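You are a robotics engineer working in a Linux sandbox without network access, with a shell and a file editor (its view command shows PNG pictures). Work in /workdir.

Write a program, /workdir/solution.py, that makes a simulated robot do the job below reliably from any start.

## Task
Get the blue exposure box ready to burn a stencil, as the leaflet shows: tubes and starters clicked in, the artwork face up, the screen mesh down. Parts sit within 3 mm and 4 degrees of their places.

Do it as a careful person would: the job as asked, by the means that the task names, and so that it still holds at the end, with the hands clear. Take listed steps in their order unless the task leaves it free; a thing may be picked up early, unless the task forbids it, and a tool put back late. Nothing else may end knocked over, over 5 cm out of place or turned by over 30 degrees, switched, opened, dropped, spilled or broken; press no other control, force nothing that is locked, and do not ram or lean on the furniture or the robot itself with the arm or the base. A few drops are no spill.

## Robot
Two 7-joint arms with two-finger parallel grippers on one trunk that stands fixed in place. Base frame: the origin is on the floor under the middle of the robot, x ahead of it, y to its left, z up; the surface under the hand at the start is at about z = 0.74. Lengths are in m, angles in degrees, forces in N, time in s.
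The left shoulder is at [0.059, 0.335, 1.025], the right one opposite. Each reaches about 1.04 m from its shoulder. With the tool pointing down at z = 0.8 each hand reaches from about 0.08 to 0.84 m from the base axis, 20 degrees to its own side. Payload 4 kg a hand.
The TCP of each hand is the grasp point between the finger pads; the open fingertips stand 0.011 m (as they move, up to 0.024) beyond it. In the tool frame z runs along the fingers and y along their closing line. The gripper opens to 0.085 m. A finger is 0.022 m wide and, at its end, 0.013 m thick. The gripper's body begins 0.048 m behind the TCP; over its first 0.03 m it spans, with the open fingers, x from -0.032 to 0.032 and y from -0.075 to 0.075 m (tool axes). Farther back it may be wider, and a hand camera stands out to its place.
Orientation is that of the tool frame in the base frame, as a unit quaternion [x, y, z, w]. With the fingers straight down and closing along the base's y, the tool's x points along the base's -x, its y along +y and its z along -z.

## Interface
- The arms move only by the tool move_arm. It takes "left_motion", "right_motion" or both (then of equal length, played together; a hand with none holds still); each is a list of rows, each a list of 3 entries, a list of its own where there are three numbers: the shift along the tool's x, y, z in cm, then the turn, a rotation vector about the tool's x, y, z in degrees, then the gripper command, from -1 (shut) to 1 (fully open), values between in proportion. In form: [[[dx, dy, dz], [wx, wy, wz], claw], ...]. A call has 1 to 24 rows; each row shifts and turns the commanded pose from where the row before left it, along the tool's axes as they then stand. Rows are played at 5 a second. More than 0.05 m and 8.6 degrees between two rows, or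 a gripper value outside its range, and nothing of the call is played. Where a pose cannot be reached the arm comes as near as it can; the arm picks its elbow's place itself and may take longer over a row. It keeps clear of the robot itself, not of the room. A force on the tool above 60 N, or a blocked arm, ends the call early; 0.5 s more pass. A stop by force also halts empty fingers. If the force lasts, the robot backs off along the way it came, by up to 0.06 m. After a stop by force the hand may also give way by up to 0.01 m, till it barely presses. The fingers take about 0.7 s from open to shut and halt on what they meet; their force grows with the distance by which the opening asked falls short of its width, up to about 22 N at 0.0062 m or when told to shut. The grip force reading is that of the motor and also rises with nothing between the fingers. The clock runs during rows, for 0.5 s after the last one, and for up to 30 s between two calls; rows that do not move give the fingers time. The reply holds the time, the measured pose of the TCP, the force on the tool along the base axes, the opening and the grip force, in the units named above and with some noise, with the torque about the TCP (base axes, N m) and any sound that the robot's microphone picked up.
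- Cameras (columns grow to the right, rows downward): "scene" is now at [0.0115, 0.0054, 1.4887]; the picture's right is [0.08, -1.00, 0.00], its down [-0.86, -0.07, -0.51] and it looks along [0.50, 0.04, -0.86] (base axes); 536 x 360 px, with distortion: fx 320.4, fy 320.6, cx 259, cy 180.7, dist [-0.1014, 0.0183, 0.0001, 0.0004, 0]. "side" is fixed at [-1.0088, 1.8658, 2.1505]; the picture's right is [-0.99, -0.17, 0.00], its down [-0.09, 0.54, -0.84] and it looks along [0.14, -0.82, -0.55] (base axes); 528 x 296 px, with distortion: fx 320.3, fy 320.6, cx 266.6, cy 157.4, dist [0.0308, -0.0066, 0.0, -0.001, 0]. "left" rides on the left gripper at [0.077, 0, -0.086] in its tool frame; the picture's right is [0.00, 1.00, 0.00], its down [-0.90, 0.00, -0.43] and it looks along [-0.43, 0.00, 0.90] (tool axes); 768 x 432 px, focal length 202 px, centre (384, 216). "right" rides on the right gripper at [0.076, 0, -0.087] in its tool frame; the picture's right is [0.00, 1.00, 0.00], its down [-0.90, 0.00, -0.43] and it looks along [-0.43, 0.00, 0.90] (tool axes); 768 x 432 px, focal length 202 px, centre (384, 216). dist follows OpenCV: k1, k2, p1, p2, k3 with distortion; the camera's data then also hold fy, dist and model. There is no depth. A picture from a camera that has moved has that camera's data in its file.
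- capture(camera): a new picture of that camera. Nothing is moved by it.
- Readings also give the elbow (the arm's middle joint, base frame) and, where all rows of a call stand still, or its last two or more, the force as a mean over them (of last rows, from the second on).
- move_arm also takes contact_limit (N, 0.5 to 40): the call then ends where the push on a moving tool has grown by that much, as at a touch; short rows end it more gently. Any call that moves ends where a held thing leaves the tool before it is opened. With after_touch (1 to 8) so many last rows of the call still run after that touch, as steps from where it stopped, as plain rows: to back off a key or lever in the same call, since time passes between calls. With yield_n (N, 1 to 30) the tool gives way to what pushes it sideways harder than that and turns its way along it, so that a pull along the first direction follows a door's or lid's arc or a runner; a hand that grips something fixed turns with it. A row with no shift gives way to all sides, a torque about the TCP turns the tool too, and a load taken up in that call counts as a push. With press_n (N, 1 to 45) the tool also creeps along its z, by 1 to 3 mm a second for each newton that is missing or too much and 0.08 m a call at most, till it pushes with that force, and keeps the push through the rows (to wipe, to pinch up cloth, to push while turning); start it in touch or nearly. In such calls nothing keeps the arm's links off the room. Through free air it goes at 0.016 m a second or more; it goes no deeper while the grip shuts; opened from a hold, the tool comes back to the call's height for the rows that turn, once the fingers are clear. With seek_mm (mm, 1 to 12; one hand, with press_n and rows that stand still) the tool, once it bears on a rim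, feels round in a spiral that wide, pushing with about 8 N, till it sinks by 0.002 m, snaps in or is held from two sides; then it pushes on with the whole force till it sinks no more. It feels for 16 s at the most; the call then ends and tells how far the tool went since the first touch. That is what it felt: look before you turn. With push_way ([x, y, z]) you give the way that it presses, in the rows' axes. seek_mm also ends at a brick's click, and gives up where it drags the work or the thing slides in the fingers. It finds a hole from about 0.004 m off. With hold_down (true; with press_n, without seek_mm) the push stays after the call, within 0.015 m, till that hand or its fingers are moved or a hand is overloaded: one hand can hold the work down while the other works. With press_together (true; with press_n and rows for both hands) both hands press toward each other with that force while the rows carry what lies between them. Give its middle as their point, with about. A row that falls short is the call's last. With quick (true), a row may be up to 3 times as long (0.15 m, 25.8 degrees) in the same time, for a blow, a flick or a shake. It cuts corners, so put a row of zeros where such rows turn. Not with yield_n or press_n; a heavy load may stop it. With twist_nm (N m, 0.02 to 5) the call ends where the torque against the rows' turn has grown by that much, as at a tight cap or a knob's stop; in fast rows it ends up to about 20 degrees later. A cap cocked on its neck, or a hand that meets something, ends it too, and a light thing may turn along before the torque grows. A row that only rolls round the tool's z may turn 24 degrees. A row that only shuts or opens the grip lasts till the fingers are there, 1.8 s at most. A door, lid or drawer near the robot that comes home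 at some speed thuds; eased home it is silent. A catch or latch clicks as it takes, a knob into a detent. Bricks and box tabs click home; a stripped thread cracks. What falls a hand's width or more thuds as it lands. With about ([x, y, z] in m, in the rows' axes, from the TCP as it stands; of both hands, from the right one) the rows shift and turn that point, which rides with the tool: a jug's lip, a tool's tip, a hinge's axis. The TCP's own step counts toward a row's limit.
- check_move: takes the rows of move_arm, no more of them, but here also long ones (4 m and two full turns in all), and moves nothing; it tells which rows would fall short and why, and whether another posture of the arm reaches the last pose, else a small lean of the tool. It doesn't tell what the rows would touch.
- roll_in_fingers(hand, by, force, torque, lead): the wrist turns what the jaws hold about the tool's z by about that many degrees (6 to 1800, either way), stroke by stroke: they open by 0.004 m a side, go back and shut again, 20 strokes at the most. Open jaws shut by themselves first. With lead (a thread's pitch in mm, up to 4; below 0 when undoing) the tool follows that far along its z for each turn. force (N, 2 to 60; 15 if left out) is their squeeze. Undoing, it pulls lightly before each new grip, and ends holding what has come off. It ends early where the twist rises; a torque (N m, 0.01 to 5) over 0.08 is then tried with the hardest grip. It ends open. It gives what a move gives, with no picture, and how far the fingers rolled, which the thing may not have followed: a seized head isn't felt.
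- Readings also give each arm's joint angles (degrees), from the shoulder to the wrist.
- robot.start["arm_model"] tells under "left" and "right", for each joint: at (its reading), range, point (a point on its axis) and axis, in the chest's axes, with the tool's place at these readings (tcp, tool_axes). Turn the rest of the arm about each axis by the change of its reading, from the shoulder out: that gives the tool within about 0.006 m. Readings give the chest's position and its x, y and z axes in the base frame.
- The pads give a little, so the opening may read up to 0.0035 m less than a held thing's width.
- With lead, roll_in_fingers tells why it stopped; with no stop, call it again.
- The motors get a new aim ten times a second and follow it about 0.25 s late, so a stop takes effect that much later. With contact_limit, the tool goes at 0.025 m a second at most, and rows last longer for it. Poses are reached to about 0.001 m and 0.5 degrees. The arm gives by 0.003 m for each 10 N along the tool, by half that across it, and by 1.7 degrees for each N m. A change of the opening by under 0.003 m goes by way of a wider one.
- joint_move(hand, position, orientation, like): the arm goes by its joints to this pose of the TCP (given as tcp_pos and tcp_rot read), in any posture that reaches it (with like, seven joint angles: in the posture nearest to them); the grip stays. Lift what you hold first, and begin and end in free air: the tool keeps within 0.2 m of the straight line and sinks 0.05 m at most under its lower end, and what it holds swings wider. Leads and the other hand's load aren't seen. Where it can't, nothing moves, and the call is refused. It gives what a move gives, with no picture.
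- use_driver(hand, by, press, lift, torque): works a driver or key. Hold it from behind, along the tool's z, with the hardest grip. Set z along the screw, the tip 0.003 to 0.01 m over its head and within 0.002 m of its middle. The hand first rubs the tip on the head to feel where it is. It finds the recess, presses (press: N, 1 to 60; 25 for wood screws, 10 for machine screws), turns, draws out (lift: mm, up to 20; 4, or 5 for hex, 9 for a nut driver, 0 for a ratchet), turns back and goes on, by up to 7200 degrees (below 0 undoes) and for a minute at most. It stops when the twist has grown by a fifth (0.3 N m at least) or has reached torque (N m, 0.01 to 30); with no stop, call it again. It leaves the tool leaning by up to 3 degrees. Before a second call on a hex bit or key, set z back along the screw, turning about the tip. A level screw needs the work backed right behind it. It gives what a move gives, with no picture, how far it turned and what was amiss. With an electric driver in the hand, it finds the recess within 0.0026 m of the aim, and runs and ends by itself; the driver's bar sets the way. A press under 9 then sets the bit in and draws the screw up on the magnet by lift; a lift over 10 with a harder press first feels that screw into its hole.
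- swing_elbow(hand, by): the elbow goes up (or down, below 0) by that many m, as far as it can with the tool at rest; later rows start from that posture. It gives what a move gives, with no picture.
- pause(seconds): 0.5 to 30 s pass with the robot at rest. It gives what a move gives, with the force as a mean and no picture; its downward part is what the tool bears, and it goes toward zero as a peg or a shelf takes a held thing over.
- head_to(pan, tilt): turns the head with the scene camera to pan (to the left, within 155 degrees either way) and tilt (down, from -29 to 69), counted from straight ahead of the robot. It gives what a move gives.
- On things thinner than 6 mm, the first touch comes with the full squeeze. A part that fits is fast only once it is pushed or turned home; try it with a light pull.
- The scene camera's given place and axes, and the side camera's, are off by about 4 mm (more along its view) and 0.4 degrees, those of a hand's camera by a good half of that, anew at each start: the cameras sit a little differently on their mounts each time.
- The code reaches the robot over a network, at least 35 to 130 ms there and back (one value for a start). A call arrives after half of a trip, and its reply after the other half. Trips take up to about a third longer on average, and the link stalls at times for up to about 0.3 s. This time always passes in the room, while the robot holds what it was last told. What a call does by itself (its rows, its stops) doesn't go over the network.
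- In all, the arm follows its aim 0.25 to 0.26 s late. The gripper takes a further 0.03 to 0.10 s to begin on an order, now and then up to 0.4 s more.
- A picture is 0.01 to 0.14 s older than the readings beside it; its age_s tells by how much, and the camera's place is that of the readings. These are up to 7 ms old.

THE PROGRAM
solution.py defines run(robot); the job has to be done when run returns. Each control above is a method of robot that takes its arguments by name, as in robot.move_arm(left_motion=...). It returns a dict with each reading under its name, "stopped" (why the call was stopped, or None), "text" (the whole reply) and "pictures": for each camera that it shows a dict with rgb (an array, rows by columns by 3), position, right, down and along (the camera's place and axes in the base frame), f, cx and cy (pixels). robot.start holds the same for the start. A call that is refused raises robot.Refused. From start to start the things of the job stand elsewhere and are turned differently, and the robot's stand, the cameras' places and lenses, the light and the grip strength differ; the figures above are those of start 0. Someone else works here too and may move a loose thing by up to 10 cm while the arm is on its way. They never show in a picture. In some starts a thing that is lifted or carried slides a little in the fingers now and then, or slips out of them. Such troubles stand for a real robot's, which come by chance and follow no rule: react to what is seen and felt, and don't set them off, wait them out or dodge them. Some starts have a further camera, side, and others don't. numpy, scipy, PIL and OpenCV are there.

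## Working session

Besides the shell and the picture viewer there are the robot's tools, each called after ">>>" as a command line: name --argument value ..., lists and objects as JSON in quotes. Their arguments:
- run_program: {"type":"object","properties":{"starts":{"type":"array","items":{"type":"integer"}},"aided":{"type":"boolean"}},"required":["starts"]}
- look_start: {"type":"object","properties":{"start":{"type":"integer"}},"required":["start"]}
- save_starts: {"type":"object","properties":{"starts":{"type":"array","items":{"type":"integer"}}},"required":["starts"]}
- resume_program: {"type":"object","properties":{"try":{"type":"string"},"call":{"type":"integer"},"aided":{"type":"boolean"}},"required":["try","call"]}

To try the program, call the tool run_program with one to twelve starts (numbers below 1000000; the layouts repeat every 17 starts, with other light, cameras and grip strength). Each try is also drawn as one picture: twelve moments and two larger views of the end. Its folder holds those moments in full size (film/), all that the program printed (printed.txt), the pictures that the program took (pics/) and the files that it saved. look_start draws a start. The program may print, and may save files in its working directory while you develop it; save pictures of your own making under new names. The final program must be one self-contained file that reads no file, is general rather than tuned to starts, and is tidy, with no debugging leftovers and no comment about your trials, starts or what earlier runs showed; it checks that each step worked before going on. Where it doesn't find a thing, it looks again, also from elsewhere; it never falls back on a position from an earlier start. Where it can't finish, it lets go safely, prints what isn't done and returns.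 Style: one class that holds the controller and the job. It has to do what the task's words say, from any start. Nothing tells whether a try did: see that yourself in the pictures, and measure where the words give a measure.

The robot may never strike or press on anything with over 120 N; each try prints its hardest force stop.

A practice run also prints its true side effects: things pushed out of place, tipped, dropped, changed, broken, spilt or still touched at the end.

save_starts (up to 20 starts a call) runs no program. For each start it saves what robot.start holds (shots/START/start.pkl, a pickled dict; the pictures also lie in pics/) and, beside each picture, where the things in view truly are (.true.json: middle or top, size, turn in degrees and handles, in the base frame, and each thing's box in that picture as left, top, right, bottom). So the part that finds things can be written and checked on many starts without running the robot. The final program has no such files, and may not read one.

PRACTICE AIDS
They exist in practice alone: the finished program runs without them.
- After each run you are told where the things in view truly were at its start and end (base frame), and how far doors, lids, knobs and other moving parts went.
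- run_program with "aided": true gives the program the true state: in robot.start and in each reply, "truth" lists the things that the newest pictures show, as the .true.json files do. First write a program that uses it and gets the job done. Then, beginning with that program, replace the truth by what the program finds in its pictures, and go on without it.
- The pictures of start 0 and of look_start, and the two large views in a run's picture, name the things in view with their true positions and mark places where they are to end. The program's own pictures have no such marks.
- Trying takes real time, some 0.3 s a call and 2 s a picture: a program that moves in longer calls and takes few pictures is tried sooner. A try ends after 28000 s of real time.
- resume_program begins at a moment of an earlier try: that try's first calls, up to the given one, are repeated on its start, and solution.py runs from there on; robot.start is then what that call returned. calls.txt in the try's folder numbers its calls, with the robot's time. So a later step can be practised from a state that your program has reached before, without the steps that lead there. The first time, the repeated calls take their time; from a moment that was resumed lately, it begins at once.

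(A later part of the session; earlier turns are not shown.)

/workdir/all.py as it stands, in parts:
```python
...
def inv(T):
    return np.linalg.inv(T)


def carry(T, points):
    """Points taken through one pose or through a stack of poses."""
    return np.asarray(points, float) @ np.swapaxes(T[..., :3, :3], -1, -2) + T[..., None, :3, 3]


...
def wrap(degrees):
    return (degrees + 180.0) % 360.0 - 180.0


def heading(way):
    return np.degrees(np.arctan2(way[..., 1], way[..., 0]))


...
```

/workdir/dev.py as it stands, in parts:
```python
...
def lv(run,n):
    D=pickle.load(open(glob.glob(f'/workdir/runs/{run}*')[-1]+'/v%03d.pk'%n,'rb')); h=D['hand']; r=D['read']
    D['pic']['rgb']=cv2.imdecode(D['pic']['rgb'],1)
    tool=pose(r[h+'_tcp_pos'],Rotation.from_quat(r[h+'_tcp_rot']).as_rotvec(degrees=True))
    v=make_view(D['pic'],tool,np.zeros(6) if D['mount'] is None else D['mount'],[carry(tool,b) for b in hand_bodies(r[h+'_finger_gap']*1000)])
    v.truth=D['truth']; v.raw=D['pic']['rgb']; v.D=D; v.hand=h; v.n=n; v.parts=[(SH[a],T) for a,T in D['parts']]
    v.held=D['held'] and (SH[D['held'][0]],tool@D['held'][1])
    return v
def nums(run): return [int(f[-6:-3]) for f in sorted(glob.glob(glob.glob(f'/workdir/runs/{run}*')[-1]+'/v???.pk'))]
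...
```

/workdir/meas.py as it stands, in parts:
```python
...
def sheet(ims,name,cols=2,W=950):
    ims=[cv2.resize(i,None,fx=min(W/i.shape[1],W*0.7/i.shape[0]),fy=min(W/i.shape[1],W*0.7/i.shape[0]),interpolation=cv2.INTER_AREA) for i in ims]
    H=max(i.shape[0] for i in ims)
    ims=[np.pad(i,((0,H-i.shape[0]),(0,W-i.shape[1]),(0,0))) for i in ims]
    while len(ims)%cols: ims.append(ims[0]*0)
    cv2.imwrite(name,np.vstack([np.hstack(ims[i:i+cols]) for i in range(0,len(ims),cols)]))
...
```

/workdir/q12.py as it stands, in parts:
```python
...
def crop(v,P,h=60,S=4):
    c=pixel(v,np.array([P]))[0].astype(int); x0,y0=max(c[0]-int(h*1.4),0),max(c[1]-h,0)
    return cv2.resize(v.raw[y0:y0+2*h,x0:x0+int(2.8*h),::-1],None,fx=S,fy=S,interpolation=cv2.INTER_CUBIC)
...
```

```bash
cd /workdir; sed -n 381,730p src/d_job.py
```

```text
            self.ghosts.append((part.shape, place))
        return not self.missing(part.shape)

    # ------------------------------------------------------------ choosing a grip

    def crowding(self, things):
        """A function that gives the cost of the things and the clutter near some points."""
        maps = [(widened(self.clutter, margin), weight) for margin, weight in ((0.005, 1.0), (0.02, 0.15))]

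        def cost(points):
            total = sum(weight * np.clip(4 * (heights[cells(points)] - points[:, 2]).max() / MM + 4, 0, 40)
                        for heights, weight in maps)
            for shape, place in things:
                local = carry(inv(place), points)
                near = local[((local > shape.points.min(0) - 0.012) & (local < shape.points.max(0) + 0.012)).all(1)]
                room = distance(shape, near).min(initial=1.0) / MM
                total += (max(0.0, 12 - room) / 5) ** 2 + 25 * max(0.0, 2 - room)
            return total

        return cost

    def cheapest(self, poses, hand, gap, crowding):
        """The cost and the pose of the best of these tool poses."""
        best = np.inf, None
        for cost, T in sorted(((strain(hand, T), T) for T in poses if T[2, 2] < -0.4), key=first):
            if cost >= best[0]:
                break
            best = min(best, (cost + crowding(swept(T, gap)), T), key=first)
        return best

    def base(self, seat):
        return next(part for part in self.stack if part.shape is seat.base)

    def place(self, seat):
        return self.base(seat).T @ seat.T

    def centred_place(self, seat):
        """The seat's place if its base lay in the middle of the stack."""
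        middle = np.mean([part.T[:2, 3] for part in self.stack if among(part.shape, (BOX, DECK, SCREEN))], 0)
        return pose([*(middle - self.base(seat).T[:2, 3]), 0]) @ self.place(seat)

    def plan(self, seat, parts, hands):
        """The cheapest part, hand and grip for a seat, with the tool's pose for gripping; None if all are too dear."""
        best = SimpleNamespace(cost=100.0, part=None)
        twins = seat.shape.twins
        for part in parts:
            at_pick, at_seat = self.crowding(self.others()), self.crowding(self.others(part))
            foot = carry(part.T, part.shape.points)[:, 2].min()
            floor = TABLE + BOARD * (foot > TABLE + BOARD - 2.5 * MM)
            for grip, hand in product(sorted(GRIPS[seat.shape.name], key=lambda grip: grip.cost), hands):
                if grip.cost >= best.cost:
                    break
                poses = part.T @ twins @ grip.T
                lowest = carry(poses, grip.tips)[..., 2].min(1)
                cost, T = self.cheapest(poses[lowest > min(floor, foot) - 0.5 * MM], hand, grip.opening, at_pick)
                cost += grip.cost + 3 * (self.tried[hand] + self.tried[id(grip)])
                if cost < best.cost:
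                    cost += self.cheapest(self.place(seat) @ twins @ grip.T, hand, grip.release, at_seat)[0]
                if cost < best.cost:
                    best = SimpleNamespace(cost=cost, part=part, hand=hand, grip=grip, T=T, floor=floor)
        if best.part is None:
            return None
        log('plan', seat.shape.name, best.hand, '%.1f' % best.cost, best.grip.T[:3, 3].round(3), 'gc %.1f' % best.grip.cost, 'tilt %.0f roll %.0f' % (angle(best.T[:3, 2], -UP), roll(best.hand, best.T)))  #DEV
        return best

    def plan_stroke(self, tube, hands, toward):
        """The cheapest hand and stroke that roll a tube into the open, to the given side if there is one."""
        best, crowding = SimpleNamespace(cost=60.0, hand=None), self.crowding(self.others(tube))
        axis = carry(tube.T, np.outer(np.linspace(-68, 68, 18), UP) * MM)
        for stroke, hand in product(strokes(tube.T), hands):
            cost = strain(hand, stroke.T) + (0.017 - stroke.length) / 0.002
            if cost < best.cost and stroke.way @ toward >= 0:
                end = pose(2 * stroke.length * stroke.way) @ stroke.T
                cost += crowding(np.vstack([swept(stroke.T, 0), swept(end, 0)]))
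                cost += crowding(np.vstack([axis + stroke.way * step for step in (0.008, 0.016, 0.024)]))
                if cost < best.cost:
                    best = SimpleNamespace(cost=cost, hand=hand, **vars(stroke))
        if best.hand: log('stroke', best.hand, '%.1f' % best.cost, best.way, best.length, 'tilt %.0f roll %.0f' % (angle(best.T[:3, 2], -UP), roll(best.hand, best.T)))  #DEV
        return best if best.hand else None

    # ------------------------------------------------------------ taking and seating

    def inspect(self, part, plan):
        """Measures a loose part anew from over the planned pose; gives the views."""
        self.use(plan.hand)
        self.gap = OPEN
        self.travel(self.over(plan.T, 0.075))
        views = self.look(part)
        part.T = self.measured(part, views, spread(4, 4))
        return views

    def fetch(self, seat):
        """Takes up a part for the seat; one that lies in the box comes first."""
        parts = [part for part in self.loose if part.shape is seat.shape]
        parts = [part for part in parts if over_box(part.T, self.stack[0].T)] or parts
        if not parts:
            raise Setback(f"no {seat.shape.name} was found")
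        for _ in range(5):
            plan = self.plan(seat, parts, SIDE)
            part = plan.part if plan else parts[0]
            if part.shape is TUBE and not (plan and plan.cost < 45) and self.roll_away(part):
                continue
            if not plan:
                break
            self.tried[plan.hand] += 1
            views = self.inspect(part, plan)
            plan = self.plan(seat, [part], [plan.hand])
            if plan and self.take(plan, views):
                return
        raise Setback(f"the {seat.shape.name} couldn't be gripped", part)

    def take(self, plan, views):
        """Closes the fingers on a part and lifts it; tells whether they got it."""
        part, grip = plan.part, plan.grip
        in_part = inv(part.T) @ plan.T
        self.tried[id(grip)] += 1
        self.gap = grip.opening
        self.travel(within_reach(self.hand, plan.T @ spot(z=-45)))
        last = self.picture()
        part.T = self.measured(part, views + [last], spread(1.5, 1.5))
        goal = part.T @ in_part
        lowest = carry(goal, grip.tips)[:, 2].min()
        goal = goal @ pose(-UP * max(0.0, plan.floor + 0.8 * MM - lowest))
        if not self.feel(goal @ spot(z=-24), slow=0):
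            self.align(goal @ spot(z=-24), tries=2)
            touched = self.feel(goal)
        else:
            touched = True
        short = step_between(self.tool(), goal)[5]
        log(' at grip', touched, S6(step_between(goal, self.tool())))  #DEV
        if touched and short > 2.5 * MM:
            away = self.note_obstacle(grip)
            self.withdraw()
            if part.shape is TUBE:
                self.roll_away(part, away)
            return False
        if touched:
            self.move([self.tool() @ spot(z=tip(grip.opening) - tip(grip.width) - 1.5)])
        elif abs(short) > 0.8 * MM:
            self.feel(goal)
        T = inv(nudged(in_part, step_between(part.T @ in_part, self.tool()) * (0, 1, 0, 1, 0, 1)))
        self.fingers(0)
        log(' gap %.1f' % self.opening())  #DEV
        if abs(self.opening() - grip.width + 1) > 4:
            self.fingers(grip.opening)
            self.withdraw()
            return False
        self.held = SimpleNamespace(part=part, grip=grip, T=T, prior=T, origin=part.T)
        self.move(leg(self.tool(), raised(self.tool(), 0.025), 6 * MM))
        return True

    def note_obstacle(self, grip):
        """Feels which fingertip has landed on something and maps that; gives the way away from it."""
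        self.press(8, hold_down=True)
        tool = self.tool()
        away = np.sign(tool[:3, 0] @ self.reading[self.hand + "_torque"])
        log(' OBSTACLE', tool[:3, :3].T @ self.reading[self.hand + "_torque"], self.reading[self.hand + "_contact_force"], tool[:3, 1])  #DEV
        landed = carry(tool, [np.array([0, -away * (grip.opening / 2 + 4), tip(grip.opening)]) * MM])
        np.maximum.at(self.clutter, cells(landed), landed[:, 2])
        return away * tool[:3, 1]

    def roll_away(self, tube, toward=np.zeros(3)):
        """Rolls a tube from what it lies against, under the shut fingertips; tells whether it could."""
        stroke = self.plan_stroke(tube, SIDE, toward)
        if stroke:
            self.inspect(tube, stroke)
            stroke = self.plan_stroke(tube, [stroke.hand], stroke.way)
        if not stroke:
            return False
        self.gap = 0
        self.travel(stroke.T @ spot(z=-40))
        if not self.feel(stroke.T @ spot(z=-10), slow=0):
            self.align(stroke.T @ spot(z=-10), tries=2)
            self.feel(stroke.T @ spot(z=5), limit=2)
        start = self.tool()
        on_top = abs(step_between(start, stroke.T)[5]) < 3.5 * MM
        log(' on top', on_top, S6(step_between(stroke.T, start)))  #DEV
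        if on_top:
            self.move(leg(start, pose(2 * stroke.length * stroke.way) @ start, 2 * MM),
                      press_n=3, push_way=(-start[2, :3]).tolist())
            tube.T = pose(stroke.length * stroke.way) @ tube.T
            log(' rolled', (self.tool() - start)[:3, 3] / MM)  #DEV
        self.withdraw()
        return on_top

    def withdraw(self):
        self.move(leg(self.tool(), within_reach(self.hand, self.tool() @ spot(z=-40)), 0.01, 3))

    def release(self):
        grip, self.held = self.held.grip, None
        self.gap = grip.release
        self.move([raised(self.tool(), -1 * MM)], rest=3)
        self.withdraw()

    def press(self, force, **options):
        self.move([], rest=5, press_n=force, push_way=(-self.tool()[2, :3]).tolist(), **options)

    def click_home(self, part):
        """Presses on a part from above with the shut fingertips."""
        top = carry(part.T, part.shape.points)[:, 2].max()
        start = self.tool()
        start[:2, 3] += (np.r_[part.T[:2, 3], top + 0.012] - carry(start, [UP * tip(0) * MM])[0])[:2]
        start[2, 3] = top + 0.012 - tip(0) * MM * start[2, 2]
        self.fingers(0)
        self.feel(start, slow=0)
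        self.feel(raised(start, -0.018), limit=8)
        self.withdraw()

    def centre(self, place):
        """Eases the held part to a place within the play of its seat."""
        for _ in range(3):
            off = (place - self.held.part.T)[:2, 3]
            log(' centre', (off / MM).round(1), 'h %.1f' % ((self.held.part.T - place)[2, 3] / MM))  #DEV
            if np.linalg.norm(off) < 0.8 * MM:
                break
            self.move([raised(self.tool(), 2 * MM)])
            self.align(pose([*(place - self.held.part.T)[:2, 3], 0]) @ self.tool(), tries=3)
            self.feel(raised(self.tool(), -5 * MM), limit=3)

    def insert(self, seat):
        """Lowers the held part into its seat and lets go of it there."""
        held, base = self.held, self.base(seat)
        poses = self.place(seat) @ seat.shape.twins @ inv(held.T)
        chosen = self.cheapest(poses, self.hand, held.grip.release, self.crowding(self.others()))[1]
        if chosen is None:
            raise Setback(f"the {seat.shape.name}'s seat is out of reach")
        in_base = inv(base.T) @ chosen @ held.T

        def goal(height):
            return raised(base.T @ in_base @ inv(held.T), height)

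        def height():
            return held.part.T[2, 3] - self.place(seat)[2, 3]

        for attempt in range(4):
            self.travel(self.over(goal(seat.entry)))
            views = self.look(base)
            self.locate_stack(views, 3)
            self.travel(self.over(goal(seat.entry)))
            self.feel(goal(seat.entry + 6 * MM), slow=0)
            self.locate_stack(views + [self.picture()], 1)
            self.align(goal(seat.entry + 3 * MM))
            log(' hover', S6(step_between(goal(seat.entry + 3 * MM), self.tool())), 'tilt %.0f roll %.0f' % (angle(self.tool()[:3, 2], -UP), roll(self.hand, self.tool())))  #DEV
            self.clicked = False
            touched = self.feel(goal(-3 * MM), slow=seat.entry + 6 * MM)
            log(' down', touched, self.clicked, 'h %.1f' % (height() / MM), S6(step_between(goal(0), self.tool())))  #DEV
            if seat.clicks and height() < 4.5 * MM and not self.clicked:
                self.press(12)
                log(' press', self.clicked, 'h %.1f' % (height() / MM))  #DEV
            if not seat.clicks and 1.2 * MM < height() < seat.entry - 2 * MM:
                self.press(7)
                log(' press h %.1f' % (height() / MM))  #DEV
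            if height() > 2.5 * MM and attempt and not self.clicked:
                self.press(9, seek_mm=2 + attempt / 2)
                log(' seek h %.1f' % (height() / MM), S6(step_between(goal(0), self.tool())))  #DEV
            self.picture()
            degrees = misplacement(seat.shape, held.part.T, self.place(seat))[1]
            log(' in seat %.1f mm %.1f deg h %.1f' % (*misplacement(seat.shape, held.part.T, self.place(seat)), height() / MM))  #DEV
            if self.clicked if seat.clicks else height() < 2.5 * MM and degrees < 4:
                break
            self.move(leg(self.tool(), raised(self.tool(), seat.entry + 6 * MM - height()), 5 * MM))
        else:
            raise Setback(f"the {seat.shape.name} didn't go into its seat", held.part)
        if not seat.clicks:
            self.centre(self.centred_place(seat))
        self.release()
        if seat.clicks and not self.clicked:
            self.click_home(held.part)

    def check(self, part, seat):
        """Looks at a part that was let go in its seat; tells whether it sits right."""
        self.travel(self.over(self.tool(), 0.03))
        self.fingers(OPEN)
        views = self.look(part)
        part.T = self.measured(part, views, spread(2, 2), lenience=0.1)
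        if part.shape is not DECK:
            self.locate_stack(views, 1.5)
        in_box = pose([*(self.stack[0].T - self.base(seat).T)[:2, 3], 0]) @ self.place(seat)
        millimetres, degrees = np.max([misplacement(part.shape, part.T, T) for T in (self.place(seat), in_box)], 0)
        log('CHECK', seat.shape.name, '%.1f mm %.1f deg' % (millimetres, degrees), ((part.T - self.place(seat))[:3, 3] / MM).round(1), ((part.T - in_box)[:2, 3] / MM).round(1), self.clicked)  #DEV
        return millimetres < 2.7 and (self.clicked and degrees < 5 if seat.clicks else degrees < 3.5)

    def install(self, seat):
        dump(self)  #DEV
        self.fetch(seat)
        part = self.held.part
        self.insert(seat)
        if self.check(part, seat):
            if not part.shape.round:
                part.T = raised(levelled(part.T), (self.place(seat) - part.T)[2, 3])
            self.forget(part)
            self.stack.append(part)
            self.tried.clear()

    def clear_hand(self):
        """Sets a held part down where it was taken, and raises the hand."""
        if self.held:
            home = self.held.origin @ inv(self.held.T)
            self.travel(self.over(home, 0.02))
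            self.feel(raised(home, -5 * MM))
            self.release()
        self.move(leg(self.tool(), self.over(self.tool(), 0.03), 0.01, 3))
        self.gap = OPEN

    # ------------------------------------------------------------ the job

    def recover(self, setback):
        self.clear_hand()
        if not (among(setback.part, self.loose) and self.find_again(setback.part)):
            self.survey()

    def run(self):
        for self.hand in ("right", "left"):
            self.reading = self.robot.swing_elbow(hand=self.hand, by=0.1)
            self.rest()
        self.work(Setback("nothing has been seen yet"))

    def work(self, setback):
        tries = Counter()
        while len(self.stack) <= len(SEATS) and tries[len(self.stack)] < TRIES:
            tries[len(self.stack)] += 1
            try:
                if setback:
                    self.recover(setback)
                setback = None
                self.install(SEATS[len(self.stack) - 1])
            except Setback as trouble:
                setback = trouble
                log('SETBACK', setback)  #DEV
            except self.robot.Refused as refusal:
                setback = Setback(str(refusal))
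                log('REFUSED', setback)  #DEV
        with suppress(Setback, self.robot.Refused):
            self.clear_hand()
        with suppress(Setback, self.robot.Refused):
            self.rest()
        left = [seat.shape.name for seat in SEATS[max(len(self.stack) - 1, 0):]]
        print(f"Not done: {', '.join(left)} ({setback or 'it would not sit right'})." if left else "The box is ready.")


def run(robot):
    ExposureBoxJob(robot).run()
```

```bash
cd /workdir; cat build.py devtail.py drop.py ed.py summ.sh lg.sh ends.py mkres.py dev.py extra.py; cat q14.py
```

```text
import glob,sys
S=''.join(open(f).read() for f in sorted(glob.glob('/workdir/src/*.py')))
if sys.argv[1]=='final': S=''.join(l for l in S.splitlines(True) if '#DEV' not in l)
else: S+=open('/workdir/devtail.py').read()+''.join(open(f).read() for f in sys.argv[2:])
open('/workdir/solution.py','w').write(S); compile(S,'solution.py','exec'); print(len(S.splitlines()),'lines')


# ---- DEV
import pickle, time, traceback
np.set_printoptions(precision=2, suppress=True, linewidth=200)
_F = open('log.txt', 'w'); _T0 = time.time(); _S = SimpleNamespace(n=0, calls=0, truth={}, pic=None, clock=0, elbow=(0, 0), lelbow=(0, 0))
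def log(*a): print('%3d' % _S.calls, *a, file=_F, flush=True)
def S6(s): return '[%.1f %.1f %.1f|%.1f %.1f %.1f]' % (*np.degrees(s[:3]), *(s[3:] * 1000))
NAMES = {'box': 'exposure box', 'deck': 'window deck', 'artwork': 'artwork plate', 'screen': 'coated screen', 'pad': 'pressure pad', 'tube': 'lamp tube', 'starter': 'lamp starter', 'weight': 'ring weight'}
MID = {'box': 31, 'deck': 15.5, 'artwork': 3, 'screen': 10, 'pad': 27.5, 'tube': 0, 'starter': 0, 'weight': 0}
def ERR(shape, T, tool=None):
    ts = _S.truth.get(NAMES[shape.name])
    if not ts: return ''
    c = carry(T, [[0, 0, MID[shape.name] * MM]])[0]
    t = min(ts, key=lambda t: np.linalg.norm(c - t['centre']))
    if tool is not None: return 'true-prior(%.1f %.1f %.1f) tilt %s' % (*(tool[:3, :3].T @ (t['centre'] - c) * 1000), t.get('tilt'))
    return 'e(%.1f %.1f %.1f)' % tuple((c - t['centre']) * 1000)
def keep(job, view):
    ok, png = cv2.imencode('.png', _S.pic['rgb'])
    pickle.dump(dict(pic={**_S.pic, 'rgb': png}, hand=job.hand, read={k: v for k, v in job.reading.items() if k not in ('pictures', 'truth')}, truth=_S.last_truth,
                     mount=job.mounts.get(job.hand), parts=[(p.shape.name, p.T) for p in job.stack + job.loose], nstack=len(job.stack),
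                     held=job.held and (job.held.part.shape.name, job.held.T, job.held.prior)), open('v%03d.pk' % _S.calls, 'wb'))
def dump(job):
    pickle.dump(dict(hand=job.hand, mounts=job.mounts, stack=[(p.shape.name, p.T) for p in job.stack], loose=[(p.shape.name, p.T) for p in job.loose], clutter=job.clutter, clock=_S.clock), open('s%03d.pk' % _S.calls, 'wb'))
class Proxy:
    def __init__(s, r): s.r = r; s.start = r.start; s.Refused = r.Refused
    def __getattr__(s, name):
        def call(**k):
            _S.calls += 1
            r = HOOK(s.r, name, k) or getattr(s.r, name)(**k)
            if name == 'capture':
                _S.pic = r['pictures'][k['camera']]; _S.last_truth = r.get('truth')
                for t in r.get('truth') or []:
                    if 'size' in t:
                        old = [o for o in _S.truth.get(t['name'], []) if np.linalg.norm(np.subtract(o['centre'], t['centre'])) > 0.015]
                        _S.truth[t['name']] = (old + [t])[-8:]
            else:
                _S.clock = r.get('clock'); _S.elbow = max(_S.elbow, (-r['right_elbow'][1], _S.calls)); _S.lelbow = max(_S.lelbow, (r['left_elbow'][1], _S.calls))
                notes = [l[:110] for l in r['text'].split('\n') if any(w in l for w in ('heard', 'reach', 'leant', 'stopped', 'went'))]
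                if notes and name != 'swing_elbow':
                    h = 'left' if 'left_motion' in k else 'right'
                    log('    >', {a: b for a, b in k.items() if 'motion' not in a and a != 'push_way'}, ' / '.join(notes), 'F', r[h + '_contact_force'], *(['J', np.round(r[h + '_joint angles']).astype(int)] if 'reach' in r['text'] or 'leant' in r['text'] else []))
            return r
        return call
def run(robot):
    job = _S.job = ExposureBoxJob(Proxy(robot))
    try: DEVMAIN(job)
    except Exception: log(traceback.format_exc()); print('CRASH')
    log('END real %.0f s, sim %s' % (time.time() - _T0, _S.clock), 'elbows', _S.elbow, _S.lelbow)
def DEVMAIN(job): job.run()
def HOOK(robot, name, k): pass

# practice only: let each part go once on its way, to exercise the recovery
DROP = dict(tube=0.6, starter=0.6, deck=0.5, artwork=0.5, screen=0.5, pad=0.5, weight=0.6)
_D = SimpleNamespace(at=-1, left=None, rng=None)
def HOOK(robot, name, k):
    job = _S.job
    if _D.rng is None: _D.rng = np.random.default_rng(int(abs(robot.start['left_tcp_pos'][2] * 1e4) + np.sum(robot.start['left_joint angles']) * 10) % 100000)
    if name != 'move_arm' or not job.held or len(k) > 1: return
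    key, rows = next(iter(k.items()))
    if _D.at != len(job.stack):
        _D.at = len(job.stack); _D.left = int(_D.rng.integers(8, 30)) if _D.rng.random() < DROP[job.held.part.shape.name] else None
    if _D.left is None: return
    if _D.left >= len(rows) - 1:
        _D.left = max(0, _D.left - len(rows)); return
    n, _D.left = _D.left, None
    wide = min(1.0, 2 * (job.held.grip.width + 14) / OPEN - 1)
    robot.move_arm(**{key: rows[:n] + [[a, b, wide] for a, b, c in rows[n:n + 3]]})
    log('DROPPED', job.held.part.shape.name)
    robot.pause(seconds=0.5)
    _S.calls += 2
    return robot.move_arm(**{key: [[[0, 0, 0], [0, 0, 0], -1]] * 5})
def sub(f,a,b,n=1):
    s=open(f).read(); assert s.count(a)==n,(f,a,s.count(a)); open(f,'w').write(s.replace(a,b))
A,B,C,D=['/workdir/src/'+x for x in ('a_shapes.py','b_vision.py','c_hand.py','d_job.py')]
# summ.sh RUNPREFIX : compact view of the logs
for d in runs/$1*; do echo "== $d"; grep -E "SETBACK|REFUSED|LOST|MOVED|CHECK|END|Error|seek|press h|found.* up [-0]\.[0-8]|heard: (thud|pop)" $d/log.txt | grep -v "found tube" | sed 's/stopped in row.*//; s/  held.*MOVED/ MOVED/' | awk '/CHECK/{c=c" "substr($3,1,3) $4"/"$6; next} {if(c)print c; c=""; print substr($0,1,130)} END{if(c)print c}'; done
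# lg.sh RUN [from] [to] : a log without the routine lines
awk -v a=${2:-0} -v b=${3:-9999} '$1>=a && $1<=b' runs/$1*/log.txt | grep -vE "confirm (box|deck|screen|pad) 0\.[6-9]|found (deck|screen|pad|artwork)" | sed 's/stopped in row \([0-9]*\).*now l[a-z]*/row \1/; s/stopped in row \([0-9]*\) (.*changed by.* F/row \1 F/; s/true-prior/tp/; s/contact_limit/cl/' | cut -c1-${W:-140}
# ends.py RUNPREFIX : true offsets of the seated parts from the box's nominal places (aided runs)
import sys,glob,pickle,numpy as np
np.set_printoptions(precision=1,suppress=True,linewidth=200)
for d in sorted(glob.glob(f'/workdir/runs/{sys.argv[1]}*')):
    out={}
    for f in sorted(glob.glob(d+'/v*.pk')):
        tr=pickle.load(open(f,'rb'))['truth'] or []
        box=[t for t in tr if t['name']=='exposure box']
        if box: B=box[0]
        elif not out: continue
        a=np.radians(B['yaw']); R=np.array([[np.cos(a),np.sin(a),0],[-np.sin(a),np.cos(a),0],[0,0,1]])
        out['b']=0
        for t in tr:
            if 'size' not in t: continue
            p=R@(np.array(t['centre'])-B['centre'])*1000+[0,0,31]
            n=t['name'].split()[-1]
            if n in('box','board','leaflet') or abs(p[0])>80 or abs(p[1])>70: continue
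            k=n+({'tube':'AB'[int(p[1]<25)],'starter':'AB'[int(p[0]>0)],'weight':'AB'[int(p[0]>0)]}.get(n,''))
            nom={'tubeA':(0,46),'tubeB':(0,4),'starterA':(-45.2,-46.4),'starterB':(45.2,-46.4),'weightA':(-42.8,0),'weightB':(42.8,0)}.get(k,(0,0))
            out[k]='%s(%.1f %.1f z%.0f%s)'%(k[:3],p[0]-nom[0],p[1]-nom[1],p[2],'' if n in('starter','weight') else ' y%d'%((t['yaw']-B['yaw']+90)%180-90))
    print(d[-7:],' '.join(v for k,v in out.items() if k!='b'))
# mkres.py RUN:CALL[:STATE[:seats[:code]]] ... -> res.py (DEVMAIN that restores the job's state by the clock)
import sys,pickle,base64,zlib,glob,re
T={}
for a in sys.argv[1:]:
    p=a.split(':',4)+['']*3; run,call=p[0],int(p[1]); st=int(p[2] or call)
    S=pickle.load(open(f'runs/{run}/s%03d.pk'%st,'rb'))
    clock=float(open(f'runs/{run}/calls.txt').read().splitlines()[call-1].split()[1])
    vs=[f for f in sorted(glob.glob(f'runs/{run}/v*.pk')) if int(f[-6:-3])<=call]
    S['hand']=pickle.load(open(vs[-1],'rb'))['hand']; S['seats']=int(p[3] or 99); S['code']=p[4]; S['call']=call
    T[clock]=S
open('res.py','w').write('''
import base64, zlib
_T = pickle.loads(zlib.decompress(base64.b64decode(%r)))
def DEVMAIN(job):
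    S = _T[min(_T, key=lambda c: abs(c - job.robot.start['clock']))]; SH = {s.name: s for s in (BOX, *LOOSE_SHAPES)}
    _S.calls = S['call']
    job.hand, job.mounts, job.clutter = S['hand'], S['mounts'], S['clutter']
    job.stack, job.loose = ([SimpleNamespace(shape=SH[a], T=T) for a, T in S[k]] for k in ('stack', 'loose'))
    job.reading = job.robot.pause(seconds=0.5)
    del SEATS[len(job.stack) - 1 + S['seats']:]
    job.work(eval(S['code']) if S['code'] else None)
'''%base64.b64encode(zlib.compress(pickle.dumps(T))))
import glob,pickle,sys,time,os,re
SRC=''.join(open(f).read() for f in sorted(glob.glob('/workdir/src/*.py')))
exec(compile(SRC,'/workdir/all.py','exec')); open('/workdir/all.py','w').write(SRC)
log=lambda *a:None; ERR=lambda *a:""; keep=dump=log
np.set_printoptions(precision=2,suppress=True,linewidth=200)
NAMES={'box':'exposure box','deck':'window deck','artwork':'artwork plate','screen':'coated screen','pad':'pressure pad','tube':'lamp tube','starter':'lamp starter','weight':'ring weight'}
MID={'box':31,'deck':15.5,'artwork':3,'screen':10,'pad':27.5,'tube':0,'starter':0,'weight':0}
def loadv(f,mount=None):
    D=pickle.load(open(f,'rb')); h=D['hand']; r=D['read']
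    tool=pose(r[h+'_tcp_pos'],Rotation.from_quat(r[h+'_tcp_rot']).as_rotvec(degrees=True))
    v=make_view(D['pic'],tool,np.zeros(6) if mount is None else mount[h],[carry(tool,b) for b in hand_bodies(r[h+'_finger_gap']*1000)])
    v.hand=h; v.truth=D['truth']; v.name=os.path.basename(f)[:-4]; v.raw=D['pic']['rgb']; v.D=D
    return v
def truths(views):
    out={}
    for v in views:
        for t in v.truth or []:
            if 'size' in t: out[t['name'],tuple(t['centre'])]=t
    return list(out.values())
def err(shape,T,tr):
    c=carry(T,[[0,0,MID[shape.name]*MM]])[0]
    ts=[t for t in tr if t['name']==NAMES[shape.name]]
    if not ts: return np.full(3,999.),0,None
    t=min(ts,key=lambda t:np.linalg.norm(c-t['centre']))
    if shape.name=='tube': a=wrap(2*(heading(T[:3,2])-t['yaw']))/2
    elif shape.round: a=min(angle(T[:3,2],UP),angle(T[:3,2],-UP))-t['tilt']
    elif shape.name=='box': a=wrap(heading(T[:3,0])-t['yaw'])
    else: a=wrap(2*(heading(T[:3,0])-t['yaw']))/2
    return (c-t['centre'])*1000,a,t
def draw(v,items,S=2,crop=True,others=()):
    im=cv2.resize(v.raw[:,:,::-1],None,fx=S,fy=S,interpolation=cv2.INTER_CUBIC); U=[]
    im[cv2.resize(v.free,None,fx=S,fy=S)<0.5]+=np.array([40,0,0],np.uint8)
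    for sh,T in items:
        P,n=visible(v,sh,T,others)
        if not len(P): continue
        m=match(v,T,P,n,1.5); uv=pixel(v,carry(T,P)); U.append(uv)
        for p,o,s in zip(uv,m.off,m.sure):
            cv2.circle(im,tuple(((p+0.5)*S-0.5).round().astype(int)),0 if S<3 else 1,(0,255,0) if s>0.5 and abs(o)<0.8 else (0,0,255),-1)
    if crop and U:
        uv=np.vstack(U); lo=np.maximum((uv.min(0)-20)*S,0).astype(int); hi=((uv.max(0)+20)*S).astype(int); im=im[lo[1]:hi[1],lo[0]:hi[0]]
    return im
def sheet(ims,name='/workdir/v/a.png',cols=2,W=700,A=0.7):
    ims=[cv2.resize(i,None,fx=min(W/i.shape[1],W*A/i.shape[0]),fy=min(W/i.shape[1],W*A/i.shape[0]),interpolation=cv2.INTER_AREA) for i in ims]
    H=max(i.shape[0] for i in ims)
    ims=[np.pad(i,((0,H-i.shape[0]),(0,W-i.shape[1]),(0,0))) for i in ims]
    while len(ims)%cols: ims.append(ims[0]*0)
    cv2.imwrite(name,np.vstack([np.hstack(ims[i:i+cols]) for i in range(0,len(ims),cols)]))
def rundir(s): return [d for d in sorted(glob.glob(f'/workdir/runs/*_start{s}')) if glob.glob(d+'/*survey*')][0]
SH={s.name:s for s in (BOX,DECK,SCREEN,PAD,ARTWORK,TUBE,STARTER,WEIGHT)}
def allv(s):
    m=pickle.load(open(rundir(s)+'/mount.pk','rb'))
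    return [loadv(f,m) for f in sorted(glob.glob(rundir(s)+'/*.pkl'))]
def tpose(sh,t):
    if sh is TUBE: return pose(t['centre'],[0,0,t['yaw']])@pose(turn=(0,90,0))
    return pose(np.array(t['centre'])-[0,0,MID[sh.name]*MM],[0,0,t['yaw']])
def lv(run,n):
    D=pickle.load(open(glob.glob(f'/workdir/runs/{run}*')[-1]+'/v%03d.pk'%n,'rb')); h=D['hand']; r=D['read']
    D['pic']['rgb']=cv2.imdecode(D['pic']['rgb'],1)
    tool=pose(r[h+'_tcp_pos'],Rotation.from_quat(r[h+'_tcp_rot']).as_rotvec(degrees=True))
    v=make_view(D['pic'],tool,np.zeros(6) if D['mount'] is None else D['mount'],[carry(tool,b) for b in hand_bodies(r[h+'_finger_gap']*1000)])
    v.truth=D['truth']; v.raw=D['pic']['rgb']; v.D=D; v.hand=h; v.n=n; v.parts=[(SH[a],T) for a,T in D['parts']]
    v.held=D['held'] and (SH[D['held'][0]],tool@D['held'][1])
    return v
def nums(run): return [int(f[-6:-3]) for f in sorted(glob.glob(glob.glob(f'/workdir/runs/{run}*')[-1]+'/v???.pk'))]
S6=lambda s:'[%.1f %.1f %.1f|%.1f %.1f %.1f]'%(*np.degrees(s[:3]),*(s[3:]*1000))
def state(run,n):
    S=pickle.load(open(glob.glob(f'/workdir/runs/{run}*')[-1]+'/s%03d.pk'%n,'rb'))
    job=ExposureBoxJob(SimpleNamespace(start={})); job.hand=S['hand']; job.mounts=S['mounts']; job.clutter=S['clutter']
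    job.stack=[SimpleNamespace(shape=SH[a],T=T) for a,T in S['stack']]; job.loose=[SimpleNamespace(shape=SH[a],T=T) for a,T in S['loose']]
    return job
def mapim(job,S=4):
    H=np.maximum(job.clutter,0); K=heights_of(job.others())
    im=np.dstack([np.clip((K-0.72)/0.12,0,1)*(K>0),np.clip((K-0.72)/0.12,0,1)*(K>0),np.clip((H-0.66)/0.25,0,1)])*255
    return cv2.resize(im[30:210,30:340][::-1,::-1].astype(np.uint8),None,fx=S,fy=S,interpolation=cv2.INTER_NEAREST)

def lost(job, name):
    part = [p for p in job.loose if p.shape.name == name][0]
    part.T = pose(job.tool()[:3, 3]) @ pose(-part.T[:3, 3]) @ part.T
    return Setback('lost', part)
from dev import *
run='024_start69'; V=[lv(run,n) for n in (718,723,726)]; c=np.array([0.454,0.232,0.759]); sh=WEIGHT
oth=[p for p in V[0].parts[:V[0].D['nstack']]]
f=measure(sh,pose(c,[0,0,163])@pose(turn=(0,90,0)),V,oth)
layer=plan_views(V,c[:2],(0.12,0.12),0.0035)
ims=[]
for lev in (2,6,10,12):
    a,b=layer(lev); g=layer(lev,'grey')[0]
    im=np.dstack([128+127*a,128+127*b,255*g]).clip(0,255).astype(np.uint8); ims.append(cv2.resize(im,None,fx=6,fy=6,interpolation=cv2.INTER_NEAREST))
T=f.T.copy(); T[:3,3]=(0,0,0.021)
points,ways=outline(sh,carry(inv(T),[UP*50])[0]); points,ways=carry(T,points),ways@T[:3,:3].T
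level=np.flatnonzero(np.abs(ways[:,2])<0.7); some=level[::len(level)//60+1]
r=c0=round(0.12/0.0035); tot=[]
for p,n in zip(points[some],doubled_normal(ways[some])):
    L=layer(round(p[2]/0.0035)); dx,dy=np.round(p[:2]/0.0035).astype(int); tot.append(n[0]*L[0][r+dy,c0+dx]+n[1]*L[1][r+dy,c0+dx])
print(np.c_[points[some]*1000,tot].round(1).T); print(np.mean(tot))
sheet(ims+[draw(v,[(sh,f.T)],4,others=oth) for v in V],cols=4,W=400,A=1)
```

```bash
cd /workdir; cat q12.py; echo ------; cat q13.py; echo -----; cat t7.py; echo ----; cat t4.py; ls runs | tr '\n' ' '; free -m; nproc
```

```text
from dev import *
def crop(v,P,h=60,S=4):
    c=pixel(v,np.array([P]))[0].astype(int); x0,y0=max(c[0]-int(h*1.4),0),max(c[1]-h,0)
    return cv2.resize(v.raw[y0:y0+2*h,x0:x0+int(2.8*h),::-1],None,fx=S,fy=S,interpolation=cv2.INTER_CUBIC)
if __name__=='__main__':
  ims=[]
  for run,after,name,P in (('024_start69',709,'weight',[0.454,0.232,0.759]),('024_start70',178,'starter',[0.504,0.096,0.767]),('024_start72',155,'tube',[0.526,0.074,0.763]),('024_start73',584,'artwork',[0.296,0.094,0.743]),('024_start74',418,'starter',[0.579,0.07,0.765])):
    ns=[n for n in nums(run) if n>after][:3]
    for n in ns:
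        v=lv(run,n); ims.append(crop(v,P,80))
    print(run,ns,[ (t['centre'],t.get('tilt'),t['yaw']) for t in v.truth if name in t['name']])
  sheet(ims,cols=3,W=520)
------
from dev import *
def tp(sh,t): # candidates from truth
    return [pose(t['centre'],[0,0,a])@pose(turn=(0,90,0)) for a in range(0,180,10)]
for run,ns,sh,name in (('024_start69',[718,723,726],WEIGHT,'weight'),('024_start72',[n for n in nums('024_start72') if 96<n<112][:3],TUBE,'tube'),('024_start72',[n for n in nums('024_start72') if 150<n<190][-3:],TUBE,'tube')):
    V=[lv(run,n) for n in ns]; t=[t for v in V for t in v.truth if name in t['name'] and abs(t['centre'][2]-0.761)<0.004]
    print(run,ns,t[:1])
    if not t: continue
    t=t[0]; oth=[p for p in V[0].parts if p[0] is not sh or among(p,V[0].parts[:V[0].D['nstack']])]
    f=max((measure(sh,T,V,oth) for T in tp(sh,t)),key=lambda f:f.score)
    print('score %.2f credit %.2f colour %.2f'%(f.score,credit(sh,f,V,oth),colour_share(sh,f.T,V,oth)),f.count,f.T[:3,3]-t['centre'],f.T[:3,2],collides(sh,f.T,oth))
    table=plan_views(V,np.array(t['centre'][:2]),(0.22,0.22),0.0035)
    for T in sweep(sh,sh.tumbled,table,oth,6,True): print('   ',((T[:3,3]-t['centre'])*1000).round(),T[:3,2], '%.2f'%measure(sh,T,V,oth).score)
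    if sh is WEIGHT: sheet([draw(v,[(sh,f.T)],4,others=oth) for v in V],cols=3,W=400)
-----
from dev import *
S6=lambda s:''; ERR=lambda *a:''
class R: start={}
for s in map(int,sys.argv[1:]):
    V=allv(s); A=[v for v in V if 'survey' in v.name]
    K=[SimpleNamespace(shape=SH[n],T=T) for n,T in pickle.load(open(rundir(s)+'/known.pk','rb'))]
    j=ExposureBoxJob(R); j.stack=K[:1]; j.loose=K[1:]
    j.clutter=clutter(np.vstack([stereo(a,b) for a,b in zip(A[::2],A[1::2])]),j.others()); np.save(rundir(s)+'/clutter.npy',j.clutter)
    o=[]; t0=time.time()
    for st in SEATS:
        try:
            p=j.plan(st,[q for q in j.loose if q.shape is st.shape],SIDE)
            if not p: raise Setback('')
            part=p.part
            o.append('%s %s%.0f/%.0f'%(st.shape.name[:3],p.hand[0],p.cost,p.grip.cost))
        except Setback: o.append(st.shape.name+'!!!'); part=[q for q in j.loose if q.shape is st.shape][0]
        part.T=j.place(st); j.loose=[q for q in j.loose if q is not part]; j.stack.append(part)
    print(s,'%.0fs'%(time.time()-t0),*o)
----
from dev import *
for s in map(int,sys.argv[1:]):
    V=allv(s); tr=truths(V)
    S=[v for v in V if 'survey' in v.name][::2]
    t0=time.time(); layer=plan_views(S,(0.55,0.05),(0.42,0.72),0.0035); o=[]
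    known=[(SH[n],T) for n,T in pickle.load(open(rundir(s)+'/known.pk','rb'))][:5]
    for sh,n in ((TUBE,2),(STARTER,2),(WEIGHT,2)):
        F=search(sh,[spot(z=z)@r for r in sh.rests for z in ((0,) if sh is BOX else (0,8,16) if sh.round else (6,17))],S,layer,known,2 if n==1 else 12)
        k=0; o.append('|'+sh.name[:3])
        for f in F:
            if collides(sh,f.T,known): continue
            e,a,_=err(sh,f.T,tr)
            if k<n: known.append((sh,f.T)); o.append('%.2f(%.1f,%.0f)'%(f.score,np.linalg.norm(e),a)+'!!!'*int(np.linalg.norm(e)>6))
            else: o.append('>%.2f'%f.score+str(f.T[:3,3])*int(f.score>0.5)); break
            k+=1
    print(s,'%.0fs'%(time.time()-t0),*o)
    pickle.dump([(sh.name,T) for sh,T in known],open(rundir(s)+'/known.pk','wb'))
003_start0 004_start0 005_start0 006_start0 007_start0 008_start0 009_start17 009_start18 009_start19 009_start20 009_start21 009_start22 009_start23 009_start24 009_start25 010_start26 010_start27 010_start28 010_start29 010_start30 010_start31 010_start32 010_start33 011_start34 011_start35 012_start34 012_start37 013_start34 013_start35 013_start36 013_start37 013_start38 013_start39 014_start40 014_start41 014_start42 014_start43 014_start44 014_start45 014_start46 014_start47 014_start48 014_start49 014_start50 015_start51 015_start52 015_start53 015_start54 015_start55 015_start56 016_start57 016_start58 016_start59 016_start60 016_start61 016_start62 017_start59 018_start61 019_start61 020_start61 021_start59 022_start61 023_start63 023_start64 023_start65 023_start66 023_start67 023_start68 024_start69 024_start70 024_start71 024_start72 024_start73 024_start74                total        used        free      shared  buff/cache   available
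Mem:            3987         342        3501          13         376        3645
Swap:              0           0           0
2
```

```bash
cd /workdir; head -20 runs/024_start71/log.txt | cut -c1-200; echo; W=170 sh lg.sh 024_start70 150 260 | head -50; echo; W=170 sh lg.sh 024_start74 395 480 | head -40
```

```text
  7    swing [139 -28 111  96  28  74 147] [154 -19 139  96  13  70 162]
  9    swing [144 -18 130  91  14  77 149] [154 -16 145  91   9  77 154]
 11    swing [144 -16 144  91  10  77 124] [144 -16 144  91  10  77 124]
 13    swing [139 -17 148  89   9  77  94] [139 -17 148  89   9  77  95]
 15    swing [132 -19 150  85   9  78  64] [133 -19 150  85   9  78  65]
 17 joint_move [-20.  18.   5.  85.  -1.  78.  72.]
 48 stack box 0.79 e(1.7 -2.1 -3.2)
 65 mount left [-0.3 0.1 0.3|1.0 0.4 -2.4]
 87 mount right [0.3 -0.0 0.2|-0.9 0.4 -2.9]
 87 found deck 0.79 [0.57 0.47 0.76] up 1.00 e(0.5 -0.3 0.6)
 87 found screen 0.84 [ 0.67 -0.23  0.76] up 0.99 e(1.4 0.5 0.8)
 87 found pad 0.83 [ 0.45 -0.17  0.75] up 1.00 e(1.3 0.2 1.3)
 87 found artwork 0.81 [0.38 0.41 0.76] up 1.00 e(-0.0 -0.7 0.6)
 87 found tube 0.51 [ 0.33 -0.17  0.76] up -0.01 e(0.6 0.0 -1.2)
 87 found tube 0.39 [ 0.41 -0.38  0.75] up -0.00 e(2.2 0.2 -0.6)
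 87 found weight 0.85 [0.38 0.53 0.76] up 1.00 e(0.9 -1.4 1.3)
 87 found weight 0.83 [0.62 0.28 0.76] up 1.00 e(0.2 -1.4 0.1)
 87 found starter 0.84 [ 0.38 -0.06  0.76] up 1.00 e(0.9 -0.2 -0.9)
 87 found starter 0.82 [0.53 0.07 0.76] up 1.00 e(0.6 -0.0 4.3)
 87 plan tube right 6.1 [-0.02  0.    0.  ] gc 0.0 tilt 3 roll -1

150     > {'cl': 4} heard: snap / row 14 F [1.0, 0.0, 0.3]
150  down True True h -0.1 [0.1 0.3 -0.0|-0.5 -0.2 0.2]
151   held 0.66 [0.0 -0.3 -0.1|0.2 -0.0 -0.1] | 0.61 0.66  98 tp(0.2 0.1 0.4) tilt 62
151  in seat 0.4 mm 0.2 deg h -0.3
158  confirm tube 0.65 274 [0.1 -0.3 0.0|0.2 -0.3 0.2] e(-0.2 -0.1 0.2)
158 CHECK tube 0.5 mm 0.4 deg [-0.  -0.  -0.5] [-0. -0.] True
158 plan starter left 0.9 [0.   0.   0.02] gc 0.0 tilt 0 roll -52
164  confirm starter 0.90 256 [-0.3 0.3 -0.7|-0.2 -1.2 -0.4] e(0.8 -0.6 0.8)
164 plan starter left 3.9 [0.   0.   0.02] gc 0.0 tilt 0 roll 67
167  confirm starter 0.85 384 [-0.0 0.0 0.0|-0.2 0.1 -0.3] e(0.7 -0.5 0.5)
171  at grip False [0.1 -0.1 -0.1|-0.6 0.1 0.7]
172  gap 20.9
175   held 0.87 [-0.1 -0.0 0.0|0.0 0.1 0.0] | 0.86 0.88  45 tp(0.2 -0.6 0.3) tilt 0
177   held 0.88 [-0.4 -0.0 0.0|-0.5 0.4 0.0] | 0.84 0.88  49 tp(-0.7 0.2 -0.0) tilt 0
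178 DROPPED starter
180 LOST at [0.51 0.12 0.86] gap 0.0
180 SETBACK the starter slipped out of the fingers
227 stack box 0.68 e(0.2 -0.5 -0.1)
227 found weight 0.82 [0.44 0.59 0.75] up 1.00 e(1.0 -1.2 1.4)
227 found weight 0.76 [0.39 0.2  0.75] up 1.00 e(0.3 -1.0 1.4)
227 found starter 0.78 [ 0.41 -0.23  0.77] up 1.00 e(-0.4 1.4 -0.1)
259 stack box 0.69 e(0.2 -0.4 -0.1)
259 found weight 0.81 [0.44 0.59 0.75] up 1.00 e(1.1 -0.9 0.9)
259 found weight 0.73 [0.39 0.2  0.75] up 1.00 e(0.7 -1.0 1.9)
259 found starter 0.76 [ 0.41 -0.23  0.77] up 1.00 e(-0.2 1.1 -0.3)
259 found starter 0.63 [0.51 0.1  0.77] up 0.13 e(0.6 -0.6 0.9)
259 SETBACK the starter couldn't be gripped

395   held 0.27 [0.0 0.0 0.0|0.5 -0.1 0.0] | 0.69 0.70 MOVED [0.0 0.0 0.0|-0.1 -0.7 10.1] 51 tp(0.2 -0.1 10.1) tilt 0
395  in seat 0.8 mm 0.4 deg h -0.7
402  confirm starter 0.61 223 [-0.4 -1.8 -0.0|0.7 0.3 0.4] e(0.0 0.9 0.4)
402 CHECK starter 0.5 mm 2.0 deg [ 0.3  0.2 -0.3] [0.3 0.2] True
402 plan starter right 1.8 [0.   0.   0.02] gc 0.0 tilt 6 roll 72
408  confirm starter 0.74 257 [4.5 4.3 -1.9|-1.2 2.3 3.6] e(-0.7 0.5 -0.0)
408 plan starter right 4.7 [0.   0.   0.02] gc 0.0 tilt 0 roll 33
411  confirm starter 0.74 385 [-0.0 0.0 -0.0|0.0 -0.0 0.2] e(-0.6 0.5 0.1)
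414  at grip False [-0.2 0.2 0.1|0.2 -0.3 -0.3]
415  gap 21.0
418 DROPPED starter
420 LOST at [0.55 0.09 0.86] gap 0.0
420 SETBACK the starter slipped out of the fingers
432 found starter 0.69 [0.58 0.07 0.77] up -0.01 e(0.1 0.3 0.7)
432 SETBACK the starter couldn't be gripped
445 found starter 0.60 [0.58 0.07 0.77] up -0.08 e(0.2 0.3 0.0)
445 SETBACK the starter couldn't be gripped
460 found starter 0.67 [0.58 0.07 0.76] up -0.07 e(0.2 0.3 -1.4)
460 SETBACK the starter couldn't be gripped
474 found starter 0.64 [0.58 0.07 0.76] up -0.06 e(-0.1 0.4 -0.7)
474 SETBACK the starter couldn't be gripped
476    swing [ 53  50  38  47 -28  90 -99] [  45   48   13   46   -9   87 -108]
480 END real 1250 s, sim 952.4 elbows (0.3941, 98) (0.3966, 13)
```

```bash
cd /workdir; cat > q15.py <<'E'
from q12 import *
ims=[]
for run,after,P in (('024_start70',178,[0.504,0.096,0.767]),('024_start74',418,[0.579,0.07,0.765])):
    ns=[n for n in nums(run) if n>after][:3]
    for n in ns:
        v=lv(run,n); ims.append(crop(v,P,80))
    box=v.parts[0][1]; t=[t for t in v.truth if 'starter' in t['name']]
    print(run,ns,[((carry(inv(box),[x['centre']])[0]*1000).round(),x['tilt'],wrap(x['yaw']-heading(box[:3,0]))) for x in t])
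sheet(ims,cols=3,W=520)
E
python q15.py
```

```text
024_start70 [185, 188, 192] [(array([ 192., -327.,   26.]), 0, np.float64(157.04587876741118)), (array([-27., -69.,  27.]), 84, np.float64(91.04587876741118))]
024_start74 [426, 429, 432] [(array([ 12., -60.,  25.]), 90, np.float64(131.08853547186686)), (array([-46., -46.,  33.]), 0, np.float64(-118.91146452813311))]
```

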